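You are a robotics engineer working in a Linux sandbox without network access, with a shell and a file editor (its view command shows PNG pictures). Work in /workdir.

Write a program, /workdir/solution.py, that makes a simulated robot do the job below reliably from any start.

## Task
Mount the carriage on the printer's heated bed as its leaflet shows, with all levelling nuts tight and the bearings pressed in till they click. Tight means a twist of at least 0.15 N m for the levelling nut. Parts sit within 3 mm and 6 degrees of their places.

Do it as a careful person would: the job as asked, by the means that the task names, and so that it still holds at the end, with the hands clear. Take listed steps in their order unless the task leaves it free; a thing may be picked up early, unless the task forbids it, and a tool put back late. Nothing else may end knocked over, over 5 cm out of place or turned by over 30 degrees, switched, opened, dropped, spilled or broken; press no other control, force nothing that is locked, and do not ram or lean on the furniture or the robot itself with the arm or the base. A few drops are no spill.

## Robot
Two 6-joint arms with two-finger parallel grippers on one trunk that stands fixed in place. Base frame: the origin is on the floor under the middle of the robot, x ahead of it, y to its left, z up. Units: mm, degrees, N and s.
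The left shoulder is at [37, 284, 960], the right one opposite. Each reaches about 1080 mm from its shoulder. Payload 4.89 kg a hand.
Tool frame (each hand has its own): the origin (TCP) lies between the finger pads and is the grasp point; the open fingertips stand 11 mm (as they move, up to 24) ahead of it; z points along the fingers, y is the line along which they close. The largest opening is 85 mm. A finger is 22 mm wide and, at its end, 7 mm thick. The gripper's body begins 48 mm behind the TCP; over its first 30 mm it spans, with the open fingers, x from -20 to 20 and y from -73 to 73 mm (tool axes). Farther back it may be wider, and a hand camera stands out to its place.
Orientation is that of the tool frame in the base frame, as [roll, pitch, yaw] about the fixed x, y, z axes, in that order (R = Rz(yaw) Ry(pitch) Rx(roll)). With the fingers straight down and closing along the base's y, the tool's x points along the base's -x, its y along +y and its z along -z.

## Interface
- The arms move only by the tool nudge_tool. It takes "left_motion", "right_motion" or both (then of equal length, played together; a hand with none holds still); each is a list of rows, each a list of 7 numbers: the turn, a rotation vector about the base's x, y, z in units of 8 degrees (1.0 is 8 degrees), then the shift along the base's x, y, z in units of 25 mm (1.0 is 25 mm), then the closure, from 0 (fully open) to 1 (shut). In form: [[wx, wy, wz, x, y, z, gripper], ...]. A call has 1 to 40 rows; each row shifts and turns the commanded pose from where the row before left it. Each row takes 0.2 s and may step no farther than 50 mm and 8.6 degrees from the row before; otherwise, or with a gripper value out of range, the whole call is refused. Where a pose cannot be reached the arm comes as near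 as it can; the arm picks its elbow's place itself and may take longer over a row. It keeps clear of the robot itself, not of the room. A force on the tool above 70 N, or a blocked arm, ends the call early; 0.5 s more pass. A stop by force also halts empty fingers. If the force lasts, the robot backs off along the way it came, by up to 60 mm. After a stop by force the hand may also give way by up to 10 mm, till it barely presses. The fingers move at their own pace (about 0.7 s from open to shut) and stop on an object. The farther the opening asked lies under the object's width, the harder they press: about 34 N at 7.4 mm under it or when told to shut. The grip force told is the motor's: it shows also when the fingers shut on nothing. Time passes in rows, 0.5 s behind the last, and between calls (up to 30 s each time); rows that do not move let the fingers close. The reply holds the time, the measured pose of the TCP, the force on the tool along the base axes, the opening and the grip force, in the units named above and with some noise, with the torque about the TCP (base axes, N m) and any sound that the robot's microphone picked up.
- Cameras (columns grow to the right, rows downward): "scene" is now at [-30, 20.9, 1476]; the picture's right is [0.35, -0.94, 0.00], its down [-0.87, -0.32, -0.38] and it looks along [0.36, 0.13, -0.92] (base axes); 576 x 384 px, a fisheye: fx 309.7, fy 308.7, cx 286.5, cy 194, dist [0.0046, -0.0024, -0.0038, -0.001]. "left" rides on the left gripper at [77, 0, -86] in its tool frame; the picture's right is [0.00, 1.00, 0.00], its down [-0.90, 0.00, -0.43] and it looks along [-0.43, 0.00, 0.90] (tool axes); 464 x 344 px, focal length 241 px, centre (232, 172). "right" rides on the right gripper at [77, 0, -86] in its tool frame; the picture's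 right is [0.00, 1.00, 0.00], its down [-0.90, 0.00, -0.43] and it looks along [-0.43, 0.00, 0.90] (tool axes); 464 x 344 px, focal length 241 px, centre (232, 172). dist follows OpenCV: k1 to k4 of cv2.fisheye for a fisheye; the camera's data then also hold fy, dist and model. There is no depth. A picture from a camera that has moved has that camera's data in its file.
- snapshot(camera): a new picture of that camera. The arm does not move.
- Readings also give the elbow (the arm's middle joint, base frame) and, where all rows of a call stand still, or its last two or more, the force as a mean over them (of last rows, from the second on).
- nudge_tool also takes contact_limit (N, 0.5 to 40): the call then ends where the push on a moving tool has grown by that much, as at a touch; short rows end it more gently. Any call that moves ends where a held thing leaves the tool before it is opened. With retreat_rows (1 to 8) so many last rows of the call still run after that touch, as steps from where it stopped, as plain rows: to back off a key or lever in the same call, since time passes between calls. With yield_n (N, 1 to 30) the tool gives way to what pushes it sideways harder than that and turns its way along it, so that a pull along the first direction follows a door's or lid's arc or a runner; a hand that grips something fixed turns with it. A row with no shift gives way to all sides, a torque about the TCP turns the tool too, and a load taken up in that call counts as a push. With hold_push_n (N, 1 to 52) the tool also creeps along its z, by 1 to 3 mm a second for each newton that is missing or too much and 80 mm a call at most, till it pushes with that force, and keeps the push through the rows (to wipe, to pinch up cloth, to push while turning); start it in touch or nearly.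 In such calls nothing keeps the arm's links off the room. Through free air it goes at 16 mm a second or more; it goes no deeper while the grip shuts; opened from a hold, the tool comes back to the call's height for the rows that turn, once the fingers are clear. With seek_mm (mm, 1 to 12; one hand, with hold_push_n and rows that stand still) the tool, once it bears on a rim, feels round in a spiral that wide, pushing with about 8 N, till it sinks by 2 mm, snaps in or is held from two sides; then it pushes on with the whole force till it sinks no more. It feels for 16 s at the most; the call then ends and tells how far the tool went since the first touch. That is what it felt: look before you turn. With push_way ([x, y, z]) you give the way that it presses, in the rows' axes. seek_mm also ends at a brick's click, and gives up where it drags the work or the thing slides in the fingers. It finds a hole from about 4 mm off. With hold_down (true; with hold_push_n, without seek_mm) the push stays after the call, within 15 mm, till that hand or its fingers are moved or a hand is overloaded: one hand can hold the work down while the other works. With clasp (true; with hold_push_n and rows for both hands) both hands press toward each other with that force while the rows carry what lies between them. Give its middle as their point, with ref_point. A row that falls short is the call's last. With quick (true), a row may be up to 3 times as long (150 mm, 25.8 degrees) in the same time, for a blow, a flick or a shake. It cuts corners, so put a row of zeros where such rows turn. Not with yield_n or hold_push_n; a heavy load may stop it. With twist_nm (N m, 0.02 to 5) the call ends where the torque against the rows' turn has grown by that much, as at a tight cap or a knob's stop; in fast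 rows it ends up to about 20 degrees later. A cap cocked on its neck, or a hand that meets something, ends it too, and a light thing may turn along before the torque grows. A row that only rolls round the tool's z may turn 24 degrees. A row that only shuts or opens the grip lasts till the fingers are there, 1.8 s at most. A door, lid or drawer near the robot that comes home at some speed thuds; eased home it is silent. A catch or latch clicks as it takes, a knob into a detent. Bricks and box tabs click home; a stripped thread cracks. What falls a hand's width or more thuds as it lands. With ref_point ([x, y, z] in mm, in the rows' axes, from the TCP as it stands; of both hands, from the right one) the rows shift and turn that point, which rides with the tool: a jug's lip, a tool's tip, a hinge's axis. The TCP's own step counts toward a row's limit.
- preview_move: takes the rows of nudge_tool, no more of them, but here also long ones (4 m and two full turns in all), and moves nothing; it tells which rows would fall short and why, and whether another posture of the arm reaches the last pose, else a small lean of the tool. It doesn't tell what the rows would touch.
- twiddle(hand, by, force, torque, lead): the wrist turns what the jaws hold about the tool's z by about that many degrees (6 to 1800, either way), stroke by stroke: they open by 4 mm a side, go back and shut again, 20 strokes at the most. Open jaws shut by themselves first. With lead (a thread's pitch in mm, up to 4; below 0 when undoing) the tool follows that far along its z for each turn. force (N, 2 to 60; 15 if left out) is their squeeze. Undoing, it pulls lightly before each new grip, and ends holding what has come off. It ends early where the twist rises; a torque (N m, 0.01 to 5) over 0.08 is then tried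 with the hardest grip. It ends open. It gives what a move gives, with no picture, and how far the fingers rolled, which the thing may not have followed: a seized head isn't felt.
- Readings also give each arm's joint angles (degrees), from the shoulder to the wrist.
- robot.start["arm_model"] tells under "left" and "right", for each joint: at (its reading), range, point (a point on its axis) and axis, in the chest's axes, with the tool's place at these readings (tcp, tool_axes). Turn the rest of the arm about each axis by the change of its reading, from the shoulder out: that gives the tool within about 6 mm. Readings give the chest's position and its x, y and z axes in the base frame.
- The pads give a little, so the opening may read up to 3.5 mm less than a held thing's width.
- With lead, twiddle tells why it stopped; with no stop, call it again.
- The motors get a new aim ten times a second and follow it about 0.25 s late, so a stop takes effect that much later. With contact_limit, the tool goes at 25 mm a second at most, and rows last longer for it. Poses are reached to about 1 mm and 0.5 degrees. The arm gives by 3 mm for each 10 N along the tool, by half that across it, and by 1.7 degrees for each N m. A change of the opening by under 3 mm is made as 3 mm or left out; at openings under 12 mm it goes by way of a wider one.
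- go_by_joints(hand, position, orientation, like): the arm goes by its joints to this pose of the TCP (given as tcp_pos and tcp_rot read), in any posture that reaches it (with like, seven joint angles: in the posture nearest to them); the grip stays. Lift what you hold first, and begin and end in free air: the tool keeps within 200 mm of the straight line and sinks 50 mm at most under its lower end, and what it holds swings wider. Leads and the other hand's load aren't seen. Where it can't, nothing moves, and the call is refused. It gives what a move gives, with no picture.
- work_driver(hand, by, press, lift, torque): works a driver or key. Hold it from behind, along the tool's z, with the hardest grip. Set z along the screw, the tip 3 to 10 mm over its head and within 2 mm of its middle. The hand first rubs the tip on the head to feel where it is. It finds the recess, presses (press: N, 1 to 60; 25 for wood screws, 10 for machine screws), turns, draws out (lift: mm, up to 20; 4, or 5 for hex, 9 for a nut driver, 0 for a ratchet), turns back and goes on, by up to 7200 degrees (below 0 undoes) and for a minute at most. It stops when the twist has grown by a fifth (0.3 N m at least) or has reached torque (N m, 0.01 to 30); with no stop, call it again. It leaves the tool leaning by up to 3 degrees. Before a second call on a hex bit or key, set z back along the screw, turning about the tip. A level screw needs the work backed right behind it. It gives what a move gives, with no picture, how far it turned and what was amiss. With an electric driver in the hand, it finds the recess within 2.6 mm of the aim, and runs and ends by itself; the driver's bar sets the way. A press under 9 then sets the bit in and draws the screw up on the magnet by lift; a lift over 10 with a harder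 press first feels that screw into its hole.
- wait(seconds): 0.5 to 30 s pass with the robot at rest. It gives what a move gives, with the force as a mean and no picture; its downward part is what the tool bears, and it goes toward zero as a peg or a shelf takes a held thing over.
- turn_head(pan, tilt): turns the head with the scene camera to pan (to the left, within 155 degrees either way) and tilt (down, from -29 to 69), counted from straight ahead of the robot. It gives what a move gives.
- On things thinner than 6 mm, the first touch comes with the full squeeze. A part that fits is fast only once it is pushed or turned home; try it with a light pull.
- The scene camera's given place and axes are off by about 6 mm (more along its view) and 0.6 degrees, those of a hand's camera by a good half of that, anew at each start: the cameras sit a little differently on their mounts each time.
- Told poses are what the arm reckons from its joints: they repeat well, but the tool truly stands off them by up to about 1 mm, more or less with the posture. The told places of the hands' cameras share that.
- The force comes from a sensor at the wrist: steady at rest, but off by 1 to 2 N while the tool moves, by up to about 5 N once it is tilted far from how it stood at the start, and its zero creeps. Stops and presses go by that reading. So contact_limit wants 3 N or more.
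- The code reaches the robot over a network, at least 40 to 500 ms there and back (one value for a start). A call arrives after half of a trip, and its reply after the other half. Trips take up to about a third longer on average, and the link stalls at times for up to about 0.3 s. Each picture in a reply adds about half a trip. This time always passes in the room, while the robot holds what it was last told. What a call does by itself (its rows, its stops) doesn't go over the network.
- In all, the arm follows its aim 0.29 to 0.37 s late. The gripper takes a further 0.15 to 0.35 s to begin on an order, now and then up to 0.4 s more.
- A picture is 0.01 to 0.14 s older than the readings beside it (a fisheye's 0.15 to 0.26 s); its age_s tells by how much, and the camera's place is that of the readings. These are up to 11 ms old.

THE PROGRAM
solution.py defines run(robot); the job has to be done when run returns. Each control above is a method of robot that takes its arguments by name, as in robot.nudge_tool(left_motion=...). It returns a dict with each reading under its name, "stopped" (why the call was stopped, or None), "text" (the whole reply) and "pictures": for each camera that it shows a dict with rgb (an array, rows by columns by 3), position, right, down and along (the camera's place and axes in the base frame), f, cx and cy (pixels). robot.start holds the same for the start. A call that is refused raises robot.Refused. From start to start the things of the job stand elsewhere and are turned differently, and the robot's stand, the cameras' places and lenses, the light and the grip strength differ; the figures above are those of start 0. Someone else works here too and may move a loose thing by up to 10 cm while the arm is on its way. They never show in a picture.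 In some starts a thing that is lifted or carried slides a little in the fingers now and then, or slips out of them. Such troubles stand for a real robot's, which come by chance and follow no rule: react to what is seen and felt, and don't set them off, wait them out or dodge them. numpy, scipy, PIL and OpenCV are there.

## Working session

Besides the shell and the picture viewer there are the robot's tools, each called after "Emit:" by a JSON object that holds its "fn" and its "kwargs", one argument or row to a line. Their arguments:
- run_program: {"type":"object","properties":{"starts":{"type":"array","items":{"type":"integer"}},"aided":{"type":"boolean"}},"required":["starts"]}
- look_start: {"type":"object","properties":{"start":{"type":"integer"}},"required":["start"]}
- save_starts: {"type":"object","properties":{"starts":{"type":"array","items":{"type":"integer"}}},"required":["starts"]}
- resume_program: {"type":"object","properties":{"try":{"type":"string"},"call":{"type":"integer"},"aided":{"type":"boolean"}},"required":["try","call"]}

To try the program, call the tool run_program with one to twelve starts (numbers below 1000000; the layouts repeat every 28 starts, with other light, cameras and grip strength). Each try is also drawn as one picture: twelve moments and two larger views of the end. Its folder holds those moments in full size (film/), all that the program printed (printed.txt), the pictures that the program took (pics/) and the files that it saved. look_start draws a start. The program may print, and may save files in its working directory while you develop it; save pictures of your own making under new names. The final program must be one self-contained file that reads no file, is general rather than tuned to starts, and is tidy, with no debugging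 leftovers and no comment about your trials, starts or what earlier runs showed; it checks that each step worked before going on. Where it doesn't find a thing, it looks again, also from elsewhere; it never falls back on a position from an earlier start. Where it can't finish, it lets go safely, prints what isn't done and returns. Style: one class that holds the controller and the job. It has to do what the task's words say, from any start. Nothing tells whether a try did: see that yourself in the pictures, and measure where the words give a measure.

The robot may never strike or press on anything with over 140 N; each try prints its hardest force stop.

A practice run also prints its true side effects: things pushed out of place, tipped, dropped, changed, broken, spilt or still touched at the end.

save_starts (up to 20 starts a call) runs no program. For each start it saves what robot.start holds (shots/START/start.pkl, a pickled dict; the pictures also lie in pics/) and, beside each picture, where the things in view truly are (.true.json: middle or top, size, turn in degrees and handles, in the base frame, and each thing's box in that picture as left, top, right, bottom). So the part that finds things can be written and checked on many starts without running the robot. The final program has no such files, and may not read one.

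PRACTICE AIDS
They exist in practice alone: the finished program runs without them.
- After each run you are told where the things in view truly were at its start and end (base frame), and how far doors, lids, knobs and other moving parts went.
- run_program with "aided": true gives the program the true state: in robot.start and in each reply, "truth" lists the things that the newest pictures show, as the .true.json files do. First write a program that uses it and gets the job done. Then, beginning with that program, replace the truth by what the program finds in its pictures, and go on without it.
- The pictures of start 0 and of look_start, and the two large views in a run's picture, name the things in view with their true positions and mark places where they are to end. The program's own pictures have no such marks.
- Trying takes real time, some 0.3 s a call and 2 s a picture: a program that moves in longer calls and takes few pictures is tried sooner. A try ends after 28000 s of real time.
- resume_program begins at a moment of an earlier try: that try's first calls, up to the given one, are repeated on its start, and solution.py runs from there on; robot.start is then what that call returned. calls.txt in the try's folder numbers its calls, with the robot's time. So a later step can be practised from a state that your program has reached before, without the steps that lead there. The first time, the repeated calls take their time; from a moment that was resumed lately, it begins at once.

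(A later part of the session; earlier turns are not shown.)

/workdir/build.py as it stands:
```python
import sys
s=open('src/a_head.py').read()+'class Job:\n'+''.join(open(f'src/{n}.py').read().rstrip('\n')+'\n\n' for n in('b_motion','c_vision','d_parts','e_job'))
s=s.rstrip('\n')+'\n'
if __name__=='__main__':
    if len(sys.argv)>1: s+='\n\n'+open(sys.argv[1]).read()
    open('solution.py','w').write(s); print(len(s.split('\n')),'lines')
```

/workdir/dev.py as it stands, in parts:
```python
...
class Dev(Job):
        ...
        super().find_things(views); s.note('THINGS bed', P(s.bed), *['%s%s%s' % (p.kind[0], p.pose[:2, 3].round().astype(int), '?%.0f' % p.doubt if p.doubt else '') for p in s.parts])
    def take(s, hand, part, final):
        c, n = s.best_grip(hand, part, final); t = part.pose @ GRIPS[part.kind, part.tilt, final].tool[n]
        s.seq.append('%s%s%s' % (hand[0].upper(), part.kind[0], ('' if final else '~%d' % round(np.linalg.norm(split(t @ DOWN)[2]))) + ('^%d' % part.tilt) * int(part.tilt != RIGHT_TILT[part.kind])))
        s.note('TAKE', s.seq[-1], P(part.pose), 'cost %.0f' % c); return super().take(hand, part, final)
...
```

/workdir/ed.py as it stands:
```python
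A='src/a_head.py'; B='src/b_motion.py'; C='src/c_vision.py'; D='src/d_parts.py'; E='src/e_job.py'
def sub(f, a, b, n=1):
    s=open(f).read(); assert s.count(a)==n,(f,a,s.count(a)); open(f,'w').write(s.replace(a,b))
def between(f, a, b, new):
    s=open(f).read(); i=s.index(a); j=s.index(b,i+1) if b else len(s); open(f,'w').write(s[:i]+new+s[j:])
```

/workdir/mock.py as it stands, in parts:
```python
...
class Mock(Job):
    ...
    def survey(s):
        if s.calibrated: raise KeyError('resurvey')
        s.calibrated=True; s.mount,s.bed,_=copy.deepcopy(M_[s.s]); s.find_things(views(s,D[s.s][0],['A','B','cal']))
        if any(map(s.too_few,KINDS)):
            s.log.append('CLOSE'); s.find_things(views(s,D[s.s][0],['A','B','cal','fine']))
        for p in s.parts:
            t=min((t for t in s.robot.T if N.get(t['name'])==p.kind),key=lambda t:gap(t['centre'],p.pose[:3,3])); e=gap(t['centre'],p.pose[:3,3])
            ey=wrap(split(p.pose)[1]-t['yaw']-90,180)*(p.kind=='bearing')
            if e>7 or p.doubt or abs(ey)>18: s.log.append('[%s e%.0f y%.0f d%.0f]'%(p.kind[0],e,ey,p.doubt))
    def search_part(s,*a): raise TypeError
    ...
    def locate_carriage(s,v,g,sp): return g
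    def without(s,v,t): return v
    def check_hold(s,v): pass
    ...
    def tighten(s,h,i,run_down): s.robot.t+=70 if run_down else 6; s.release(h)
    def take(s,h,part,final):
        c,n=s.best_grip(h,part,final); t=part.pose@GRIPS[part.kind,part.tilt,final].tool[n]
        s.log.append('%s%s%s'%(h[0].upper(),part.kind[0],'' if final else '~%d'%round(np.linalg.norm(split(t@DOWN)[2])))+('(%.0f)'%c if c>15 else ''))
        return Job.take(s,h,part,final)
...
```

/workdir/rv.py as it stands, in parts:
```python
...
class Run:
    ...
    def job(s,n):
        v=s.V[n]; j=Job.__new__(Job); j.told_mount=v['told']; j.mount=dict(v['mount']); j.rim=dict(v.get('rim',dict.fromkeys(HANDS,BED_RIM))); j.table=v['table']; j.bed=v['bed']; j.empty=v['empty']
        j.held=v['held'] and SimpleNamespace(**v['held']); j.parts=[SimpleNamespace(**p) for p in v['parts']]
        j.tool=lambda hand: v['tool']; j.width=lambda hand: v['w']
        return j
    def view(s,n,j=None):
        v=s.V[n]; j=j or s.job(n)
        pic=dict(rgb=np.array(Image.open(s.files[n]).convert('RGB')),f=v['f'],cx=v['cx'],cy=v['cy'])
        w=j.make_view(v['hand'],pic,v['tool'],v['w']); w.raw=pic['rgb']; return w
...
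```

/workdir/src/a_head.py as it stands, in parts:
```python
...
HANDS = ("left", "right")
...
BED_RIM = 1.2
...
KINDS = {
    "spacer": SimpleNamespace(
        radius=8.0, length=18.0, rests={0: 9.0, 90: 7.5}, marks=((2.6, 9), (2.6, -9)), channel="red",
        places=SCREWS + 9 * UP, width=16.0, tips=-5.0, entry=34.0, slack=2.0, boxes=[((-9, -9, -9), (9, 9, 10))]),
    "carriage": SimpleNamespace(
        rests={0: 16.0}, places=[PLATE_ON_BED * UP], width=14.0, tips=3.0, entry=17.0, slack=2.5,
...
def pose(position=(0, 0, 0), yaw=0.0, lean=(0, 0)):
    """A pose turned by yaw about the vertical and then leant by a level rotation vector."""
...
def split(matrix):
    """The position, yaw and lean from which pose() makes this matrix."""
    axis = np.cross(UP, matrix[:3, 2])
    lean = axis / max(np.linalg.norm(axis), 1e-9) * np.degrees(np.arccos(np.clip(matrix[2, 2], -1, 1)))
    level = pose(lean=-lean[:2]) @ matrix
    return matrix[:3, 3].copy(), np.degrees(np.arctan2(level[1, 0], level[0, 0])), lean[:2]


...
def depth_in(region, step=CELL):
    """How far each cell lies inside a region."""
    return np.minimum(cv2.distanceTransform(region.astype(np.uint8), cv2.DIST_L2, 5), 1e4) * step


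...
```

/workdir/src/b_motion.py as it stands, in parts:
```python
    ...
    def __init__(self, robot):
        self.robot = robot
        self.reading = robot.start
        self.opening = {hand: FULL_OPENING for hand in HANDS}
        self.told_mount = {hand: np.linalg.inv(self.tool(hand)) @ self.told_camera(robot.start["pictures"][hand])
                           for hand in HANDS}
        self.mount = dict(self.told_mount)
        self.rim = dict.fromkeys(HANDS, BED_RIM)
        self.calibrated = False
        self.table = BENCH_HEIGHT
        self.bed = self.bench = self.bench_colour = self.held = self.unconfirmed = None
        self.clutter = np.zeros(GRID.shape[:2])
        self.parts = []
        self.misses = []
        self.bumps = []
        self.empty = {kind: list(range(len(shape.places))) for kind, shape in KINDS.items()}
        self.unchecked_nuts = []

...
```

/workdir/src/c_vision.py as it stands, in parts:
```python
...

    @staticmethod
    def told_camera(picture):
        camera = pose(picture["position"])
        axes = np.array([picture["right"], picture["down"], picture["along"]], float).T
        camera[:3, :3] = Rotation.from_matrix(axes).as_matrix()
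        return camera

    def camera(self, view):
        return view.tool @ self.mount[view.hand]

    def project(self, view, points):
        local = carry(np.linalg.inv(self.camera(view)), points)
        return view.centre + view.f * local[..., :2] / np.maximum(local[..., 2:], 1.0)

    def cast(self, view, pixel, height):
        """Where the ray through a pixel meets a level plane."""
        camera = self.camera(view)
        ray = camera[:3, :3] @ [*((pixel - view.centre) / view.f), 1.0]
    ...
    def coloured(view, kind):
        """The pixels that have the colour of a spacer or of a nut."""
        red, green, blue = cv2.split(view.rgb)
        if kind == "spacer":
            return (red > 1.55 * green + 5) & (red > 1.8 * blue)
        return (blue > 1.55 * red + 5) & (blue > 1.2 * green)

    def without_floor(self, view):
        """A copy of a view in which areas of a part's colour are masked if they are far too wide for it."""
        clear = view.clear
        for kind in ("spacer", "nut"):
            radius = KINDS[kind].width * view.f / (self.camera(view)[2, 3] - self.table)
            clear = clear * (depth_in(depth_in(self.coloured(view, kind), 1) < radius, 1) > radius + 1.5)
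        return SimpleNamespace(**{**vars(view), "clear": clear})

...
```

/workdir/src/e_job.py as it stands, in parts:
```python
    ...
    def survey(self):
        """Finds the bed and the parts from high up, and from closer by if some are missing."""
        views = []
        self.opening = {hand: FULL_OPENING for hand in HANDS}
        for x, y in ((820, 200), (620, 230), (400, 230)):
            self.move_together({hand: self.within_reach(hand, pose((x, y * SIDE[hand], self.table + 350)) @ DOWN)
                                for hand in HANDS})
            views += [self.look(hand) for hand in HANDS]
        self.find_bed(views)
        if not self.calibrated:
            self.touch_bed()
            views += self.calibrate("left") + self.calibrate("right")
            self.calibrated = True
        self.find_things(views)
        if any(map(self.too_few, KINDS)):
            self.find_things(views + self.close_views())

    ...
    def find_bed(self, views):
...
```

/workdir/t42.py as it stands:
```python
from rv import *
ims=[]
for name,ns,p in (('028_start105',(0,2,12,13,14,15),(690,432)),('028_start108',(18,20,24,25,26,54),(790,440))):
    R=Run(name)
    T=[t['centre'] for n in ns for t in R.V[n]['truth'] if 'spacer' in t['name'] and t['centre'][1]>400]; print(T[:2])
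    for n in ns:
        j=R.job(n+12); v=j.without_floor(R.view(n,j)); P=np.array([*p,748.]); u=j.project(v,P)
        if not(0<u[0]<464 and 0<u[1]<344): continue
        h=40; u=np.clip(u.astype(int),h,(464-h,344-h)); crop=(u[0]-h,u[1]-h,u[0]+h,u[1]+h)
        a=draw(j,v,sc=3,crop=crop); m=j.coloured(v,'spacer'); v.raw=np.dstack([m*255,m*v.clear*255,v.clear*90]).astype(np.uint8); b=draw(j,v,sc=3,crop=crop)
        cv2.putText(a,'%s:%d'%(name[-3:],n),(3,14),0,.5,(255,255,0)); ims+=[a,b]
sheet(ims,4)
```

View /workdir/v.png

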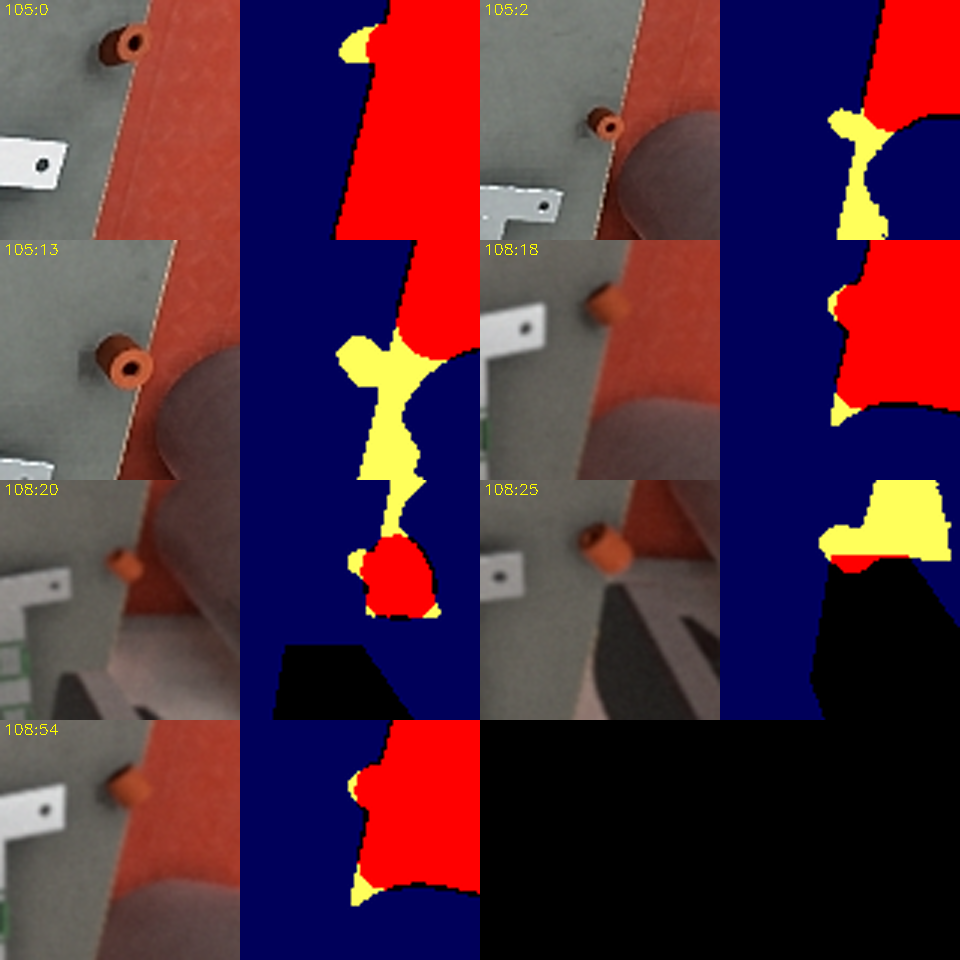

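```bash
cd /workdir && cat > t43.py <<'E'
from rv import *
def hue(v):
    r,g,b=cv2.split(cv2.GaussianBlur(v.rgb,(0,0),0.8)); return (g-b)/np.maximum(r-b,1)
rows=[]
for d in sorted(glob.glob('runs/02[678]_*')):
    R=Run(d); j=R.job(12)
    for h in HANDS:
        F=[];S=[]
        for n in range(12):
            if R.V[n]['hand']!=h: continue
            v=R.view(n,j); m=j.coloured(v,'spacer')&(v.clear>0); H=hue(v)
            F.append(H[depth_in(m,1)>20])
            for t in R.V[n]['truth']:
                if 'spacer' in t['name']:
                    u=j.project(v,np.array(t['centre'],float)).round().astype(int); k=np.zeros(m.shape,np.uint8); cv2.circle(k,tuple(map(int,u)),6,1,-1)
                    S.append(H[(k>0)&m])
        F=np.concatenate(F); S=np.concatenate(S+[[]])
        if len(S)>20 and len(F)>20: rows.append([int(d.split('start')[1]),*np.percentile(F,[1,50,99]),*np.percentile(S,[5,50,95])])
rows=np.array(rows); np.set_printoptions(precision=3)
print(len(rows)); print('min',rows.min(0)); print('max',rows.max(0)); print('floor99-50',np.percentile(rows[:,3]-rows[:,2],[0,50,100])); print('sp5-f50',np.percentile(rows[:,4]-rows[:,2],[0,10,50,100])); print('sp50-f50',np.percentile(rows[:,5]-rows[:,2],[0,10,50,100]))
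E
python3 t43.py
```

```text
60
min [84.     0.04   0.092  0.117  0.15   0.23   0.246]
max [128.      0.14    0.159   0.174   0.248   0.286   0.304]
floor99-50 [0.009 0.017 0.045]
sp5-f50 [0.015 0.04  0.078 0.105]
sp50-f50 [0.1   0.111 0.119 0.139]
```

```bash
cd /workdir && cat > e2.py <<'E'
from ed import *
between(C,'''    def without_floor(self, view):''','''    @staticmethod
    def sample(''','''    @staticmethod
    def hue(view):
        red, green, blue = cv2.split(cv2.GaussianBlur(view.rgb, (0, 0), 0.8))
        return (green - blue) / np.maximum(red - blue, 1)

    def learn_floor(self, views):
        """Notes each camera's hue of wide areas that have nearly the spacers' colour."""
        for hand in HANDS:
            hues = np.concatenate([self.hue(view)[depth_in(self.coloured(view, "spacer"), 1) > 20]
                                   for view in views if view.hand == hand])
            self.floor_hue[hand] = np.median(hues) if len(hues) else np.inf

    def without_floor(self, view):
        floor = self.coloured(view, "spacer") & (abs(self.hue(view) - self.floor_hue[view.hand]) < 0.05)
        return SimpleNamespace(**{**vars(view), "clear": view.clear * (depth_in(depth_in(floor, 1) < 2.5, 1) > 4.5)})

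''')
sub(B,'''        self.rim = dict.fromkeys(HANDS, BED_RIM)
''','''        self.rim = dict.fromkeys(HANDS, BED_RIM)
        self.floor_hue = {}
''')
sub(E,'''        self.find_bed(views)
        if not self.calibrated:''','''        self.learn_floor(views)
        self.find_bed(views)
        if not self.calibrated:''')
sub('rv.py','''        j.tool=lambda hand''','''        if not hasattr(s,'fh'): j.floor_hue=s.fh={}; j.learn_floor([s.view(k,j) for k in range(6)])
        j.floor_hue=s.fh
        j.tool=lambda hand''')
E
python3 e2.py && python3 t42.py && (timeout 500 python3 t40.py 028_start105 028_start108 027_start101 > m1.txt 2>&1 & timeout 500 python3 t40.py 028_start109 028_start107 028_start111 > m2.txt 2>&1; wait; cat m1.txt m2.txt)
```

```text
[[690.0, 432.0, 749.0], [690.0, 432.0, 749.0]]
[[760.0, 436.0, 747.0], [760.0, 436.0, 747.0]]
105 0 CLOSE
105 27 CLOSE s=?40 s[554 372]?120 s[553 233]?120
105 54 CLOSE
105 69 CLOSE
105 84 CLOSE
108 0
108 18 CLOSE s=?84 s[562 228]?120
108 40 CLOSE s=?83
108 54 CLOSE s=?82 s[581 310]?91 s[554 207]?120
108 68 CLOSE s=?83 s[551 204]?120
101 0
101 18 CLOSE s[529 138]?120 MISSING spacer 1
101 45 CLOSE s[542 151]?120 MISSING spacer 1
101 64 CLOSE s[568 323]?119 MISSING spacer 1
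101 83 CLOSE s[540 160]?120 MISSING spacer 1
109 0
109 18
109 26 CLOSE MISSING spacer 1
109 35 CLOSE MISSING spacer 1
109 44 CLOSE MISSING spacer 1
107 0 b[656 256]?0
107 18 CLOSE s=?20 s[ 886 -401]?120 s[348 -49]?120
107 58 CLOSE n=?34 n[ 610 -201]?51 n[1084  104]?120 b=?4 b=?48 b[642 376]?160
107 71 CLOSE n=?32 n[ 610 -200]?48 n[1013   90]?120
107 112 b[656 254]?0 b^=?0
111 0
111 14
111 26 CLOSE s=?20 s[584 311]?87 s[574 251]?107 s[569 282]?115 s[570 372]?115 s[539 357]?120 s[558 213]?120
111 66
111 86
```

View /workdir/v.png

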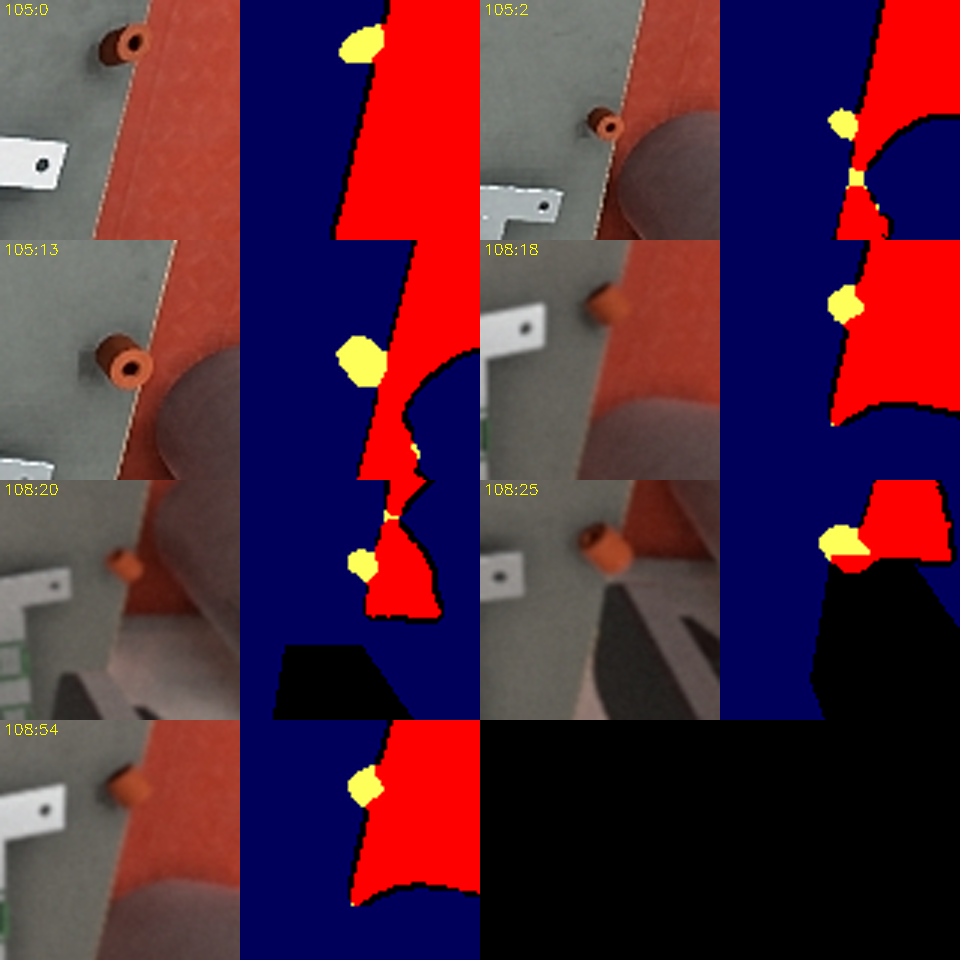

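```bash
cd /workdir && sed -i "s/s.calibrated=True; s.mount,s.bed,_=copy.deepcopy(M_\[s.s\]);/s.calibrated=True; s.mount,s.bed,_=copy.deepcopy(M_[s.s]); s.learn_floor(views(s,D[s.s][0],['A','B','cal']));/; s/    def without(s,v,t): return v/    def without(s,v,t): return v\n    def without_floor(s,v): return v and Job.without_floor(s,v)/" mock.py && timeout 400 python3 mock.py 44 28 2>&1 | tail; python3 - <<'E'
from rv import *
for name,ns,p in (('028_start105',(13,2),(690,432)),('028_start108',(25,54),(760,436))):
    R=Run(name); j=R.job(30); vs=[j.without_floor(R.view(n,j)) for n in ns]
    for tilt,rest in KINDS['spacer'].rests.items():
        s,sc=j.search_part(vs,'spacer',tilt,pose([p[0]+4,p[1]-5,j.table+rest]),20); print(name,tilt,s[:3,3],round(sc,2))
E
python3 build.py dev.py
```

```text
Traceback (most recent call last):
  File "<string>", line 1399, in step
  File "<string>", line 1166, in bring_bed_near
TypeError: Mock.take() got an unexpected keyword argument 'direct'
16 [b e3 y29 d0] [b e4 y-21 d0] [b e3 y-23 d0] {'wrist': -528.7, 'stretch': 377.5, 'spin': 21.1, 'table': -275.7, 'leaflet': -772.8} t3 cpu6
The carriage is mounted.
0 [b e2 y-26 d0] PULL-12,-8 Rs Ls Ls Rs Lc Rn Rn~0 room48 Ln Rn Rn Lb Rb Rb Rb {'wrist': -267.0, 'stretch': 807.9, 'spin': 155.8, 'table': -0.8, 'leaflet': -21.6} t868 cpu31
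028_start105 0 [689.4  432.2  748.61] 0.95
028_start105 90 [692.2  437.8  747.11] 0.9
028_start108 0 [760.8  434.8  749.01] 0.71
028_start108 90 [759.4  436.2  747.51] 0.65
1521 lines
```

```bash
cd /workdir && cat > e3.py <<'E'
from ed import *
between(C,'''    def without_floor(self, view):''','''    @staticmethod
    def sample(''','''    def without_floor(self, view):
        """A copy of a view with the floor painted black, so that a spacer at the bench's edge stands out."""
        floor = self.coloured(view, "spacer") & (abs(self.hue(view) - self.floor_hue[view.hand]) < 0.05)
        keep = np.clip(depth_in(depth_in(floor, 1) < 2.5, 1) - 3.5, 0, 1)
        return SimpleNamespace(**{**vars(view), "rgb": view.rgb * (keep[..., None] > 0.9), "red": view.red * keep})

''')
E
python3 e3.py; sed -i 's/def take(s,h,part,final):/def take(s,h,part,direct):\n        final=direct/' mock.py; sed -i 's/def take(s, hand, part, final):/def take(s, hand, part, direct):\n        final = direct/' dev.py; python3 - <<'E'
from rv import *
for name,ns,p in (('028_start105',(13,2),(690,432)),('028_start108',(25,54),(760,436))):
    R=Run(name); j=R.job(30); vs=[j.without_floor(R.view(n,j)) for n in ns]
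    for tilt,rest in KINDS['spacer'].rests.items():
        s,sc=j.search_part(vs,'spacer',tilt,pose([p[0]+4,p[1]-5,j.table+rest]),20); print(name,tilt,s[:3,3],round(sc,2))
E
(timeout 400 python3 mock.py 44 2>&1 | tail -3 > m2.txt & timeout 500 python3 t40.py 028_start105 028_start108 > m1.txt 2>&1; wait; cat m1.txt m2.txt)
```

```text
028_start105 0 [688.7  431.5  748.61] 0.95
028_start105 90 [690.8  433.6  747.11] 0.73
028_start108 0 [760.8  432.7  749.01] 0.59
028_start108 90 [760.1  434.8  747.51] 0.62
105 0
105 27 CLOSE s=?40 s[554 372]?120 s[553 233]?120
105 54
105 69
105 84
108 0
108 18
108 40
108 54 CLOSE s=?82 s[581 310]?91 s[554 207]?120
108 68
The carriage is mounted.
16 [b e3 y29 d0] [b e4 y-21 d0] [b e3 y-23 d0] Rs~0 room46 Ls~0 room46 Rs~0 room39 Lb~0 room46 PULL-116,-32 Ls Rs Rs Ls Lc Ln Rn Rn Rn~15 room45 Ln Lb Rb Rb Rb~25(23) room43 Rb {'wrist': -206.0, 'stretch': 811.7, 'spin': 129.9, 'table': 0.5, 'leaflet': -28.4} t1044 cpu40
```

```bash
cd /workdir && python3 build.py dev.py && python3 -c "import solution"
```

```text
1524 lines
```

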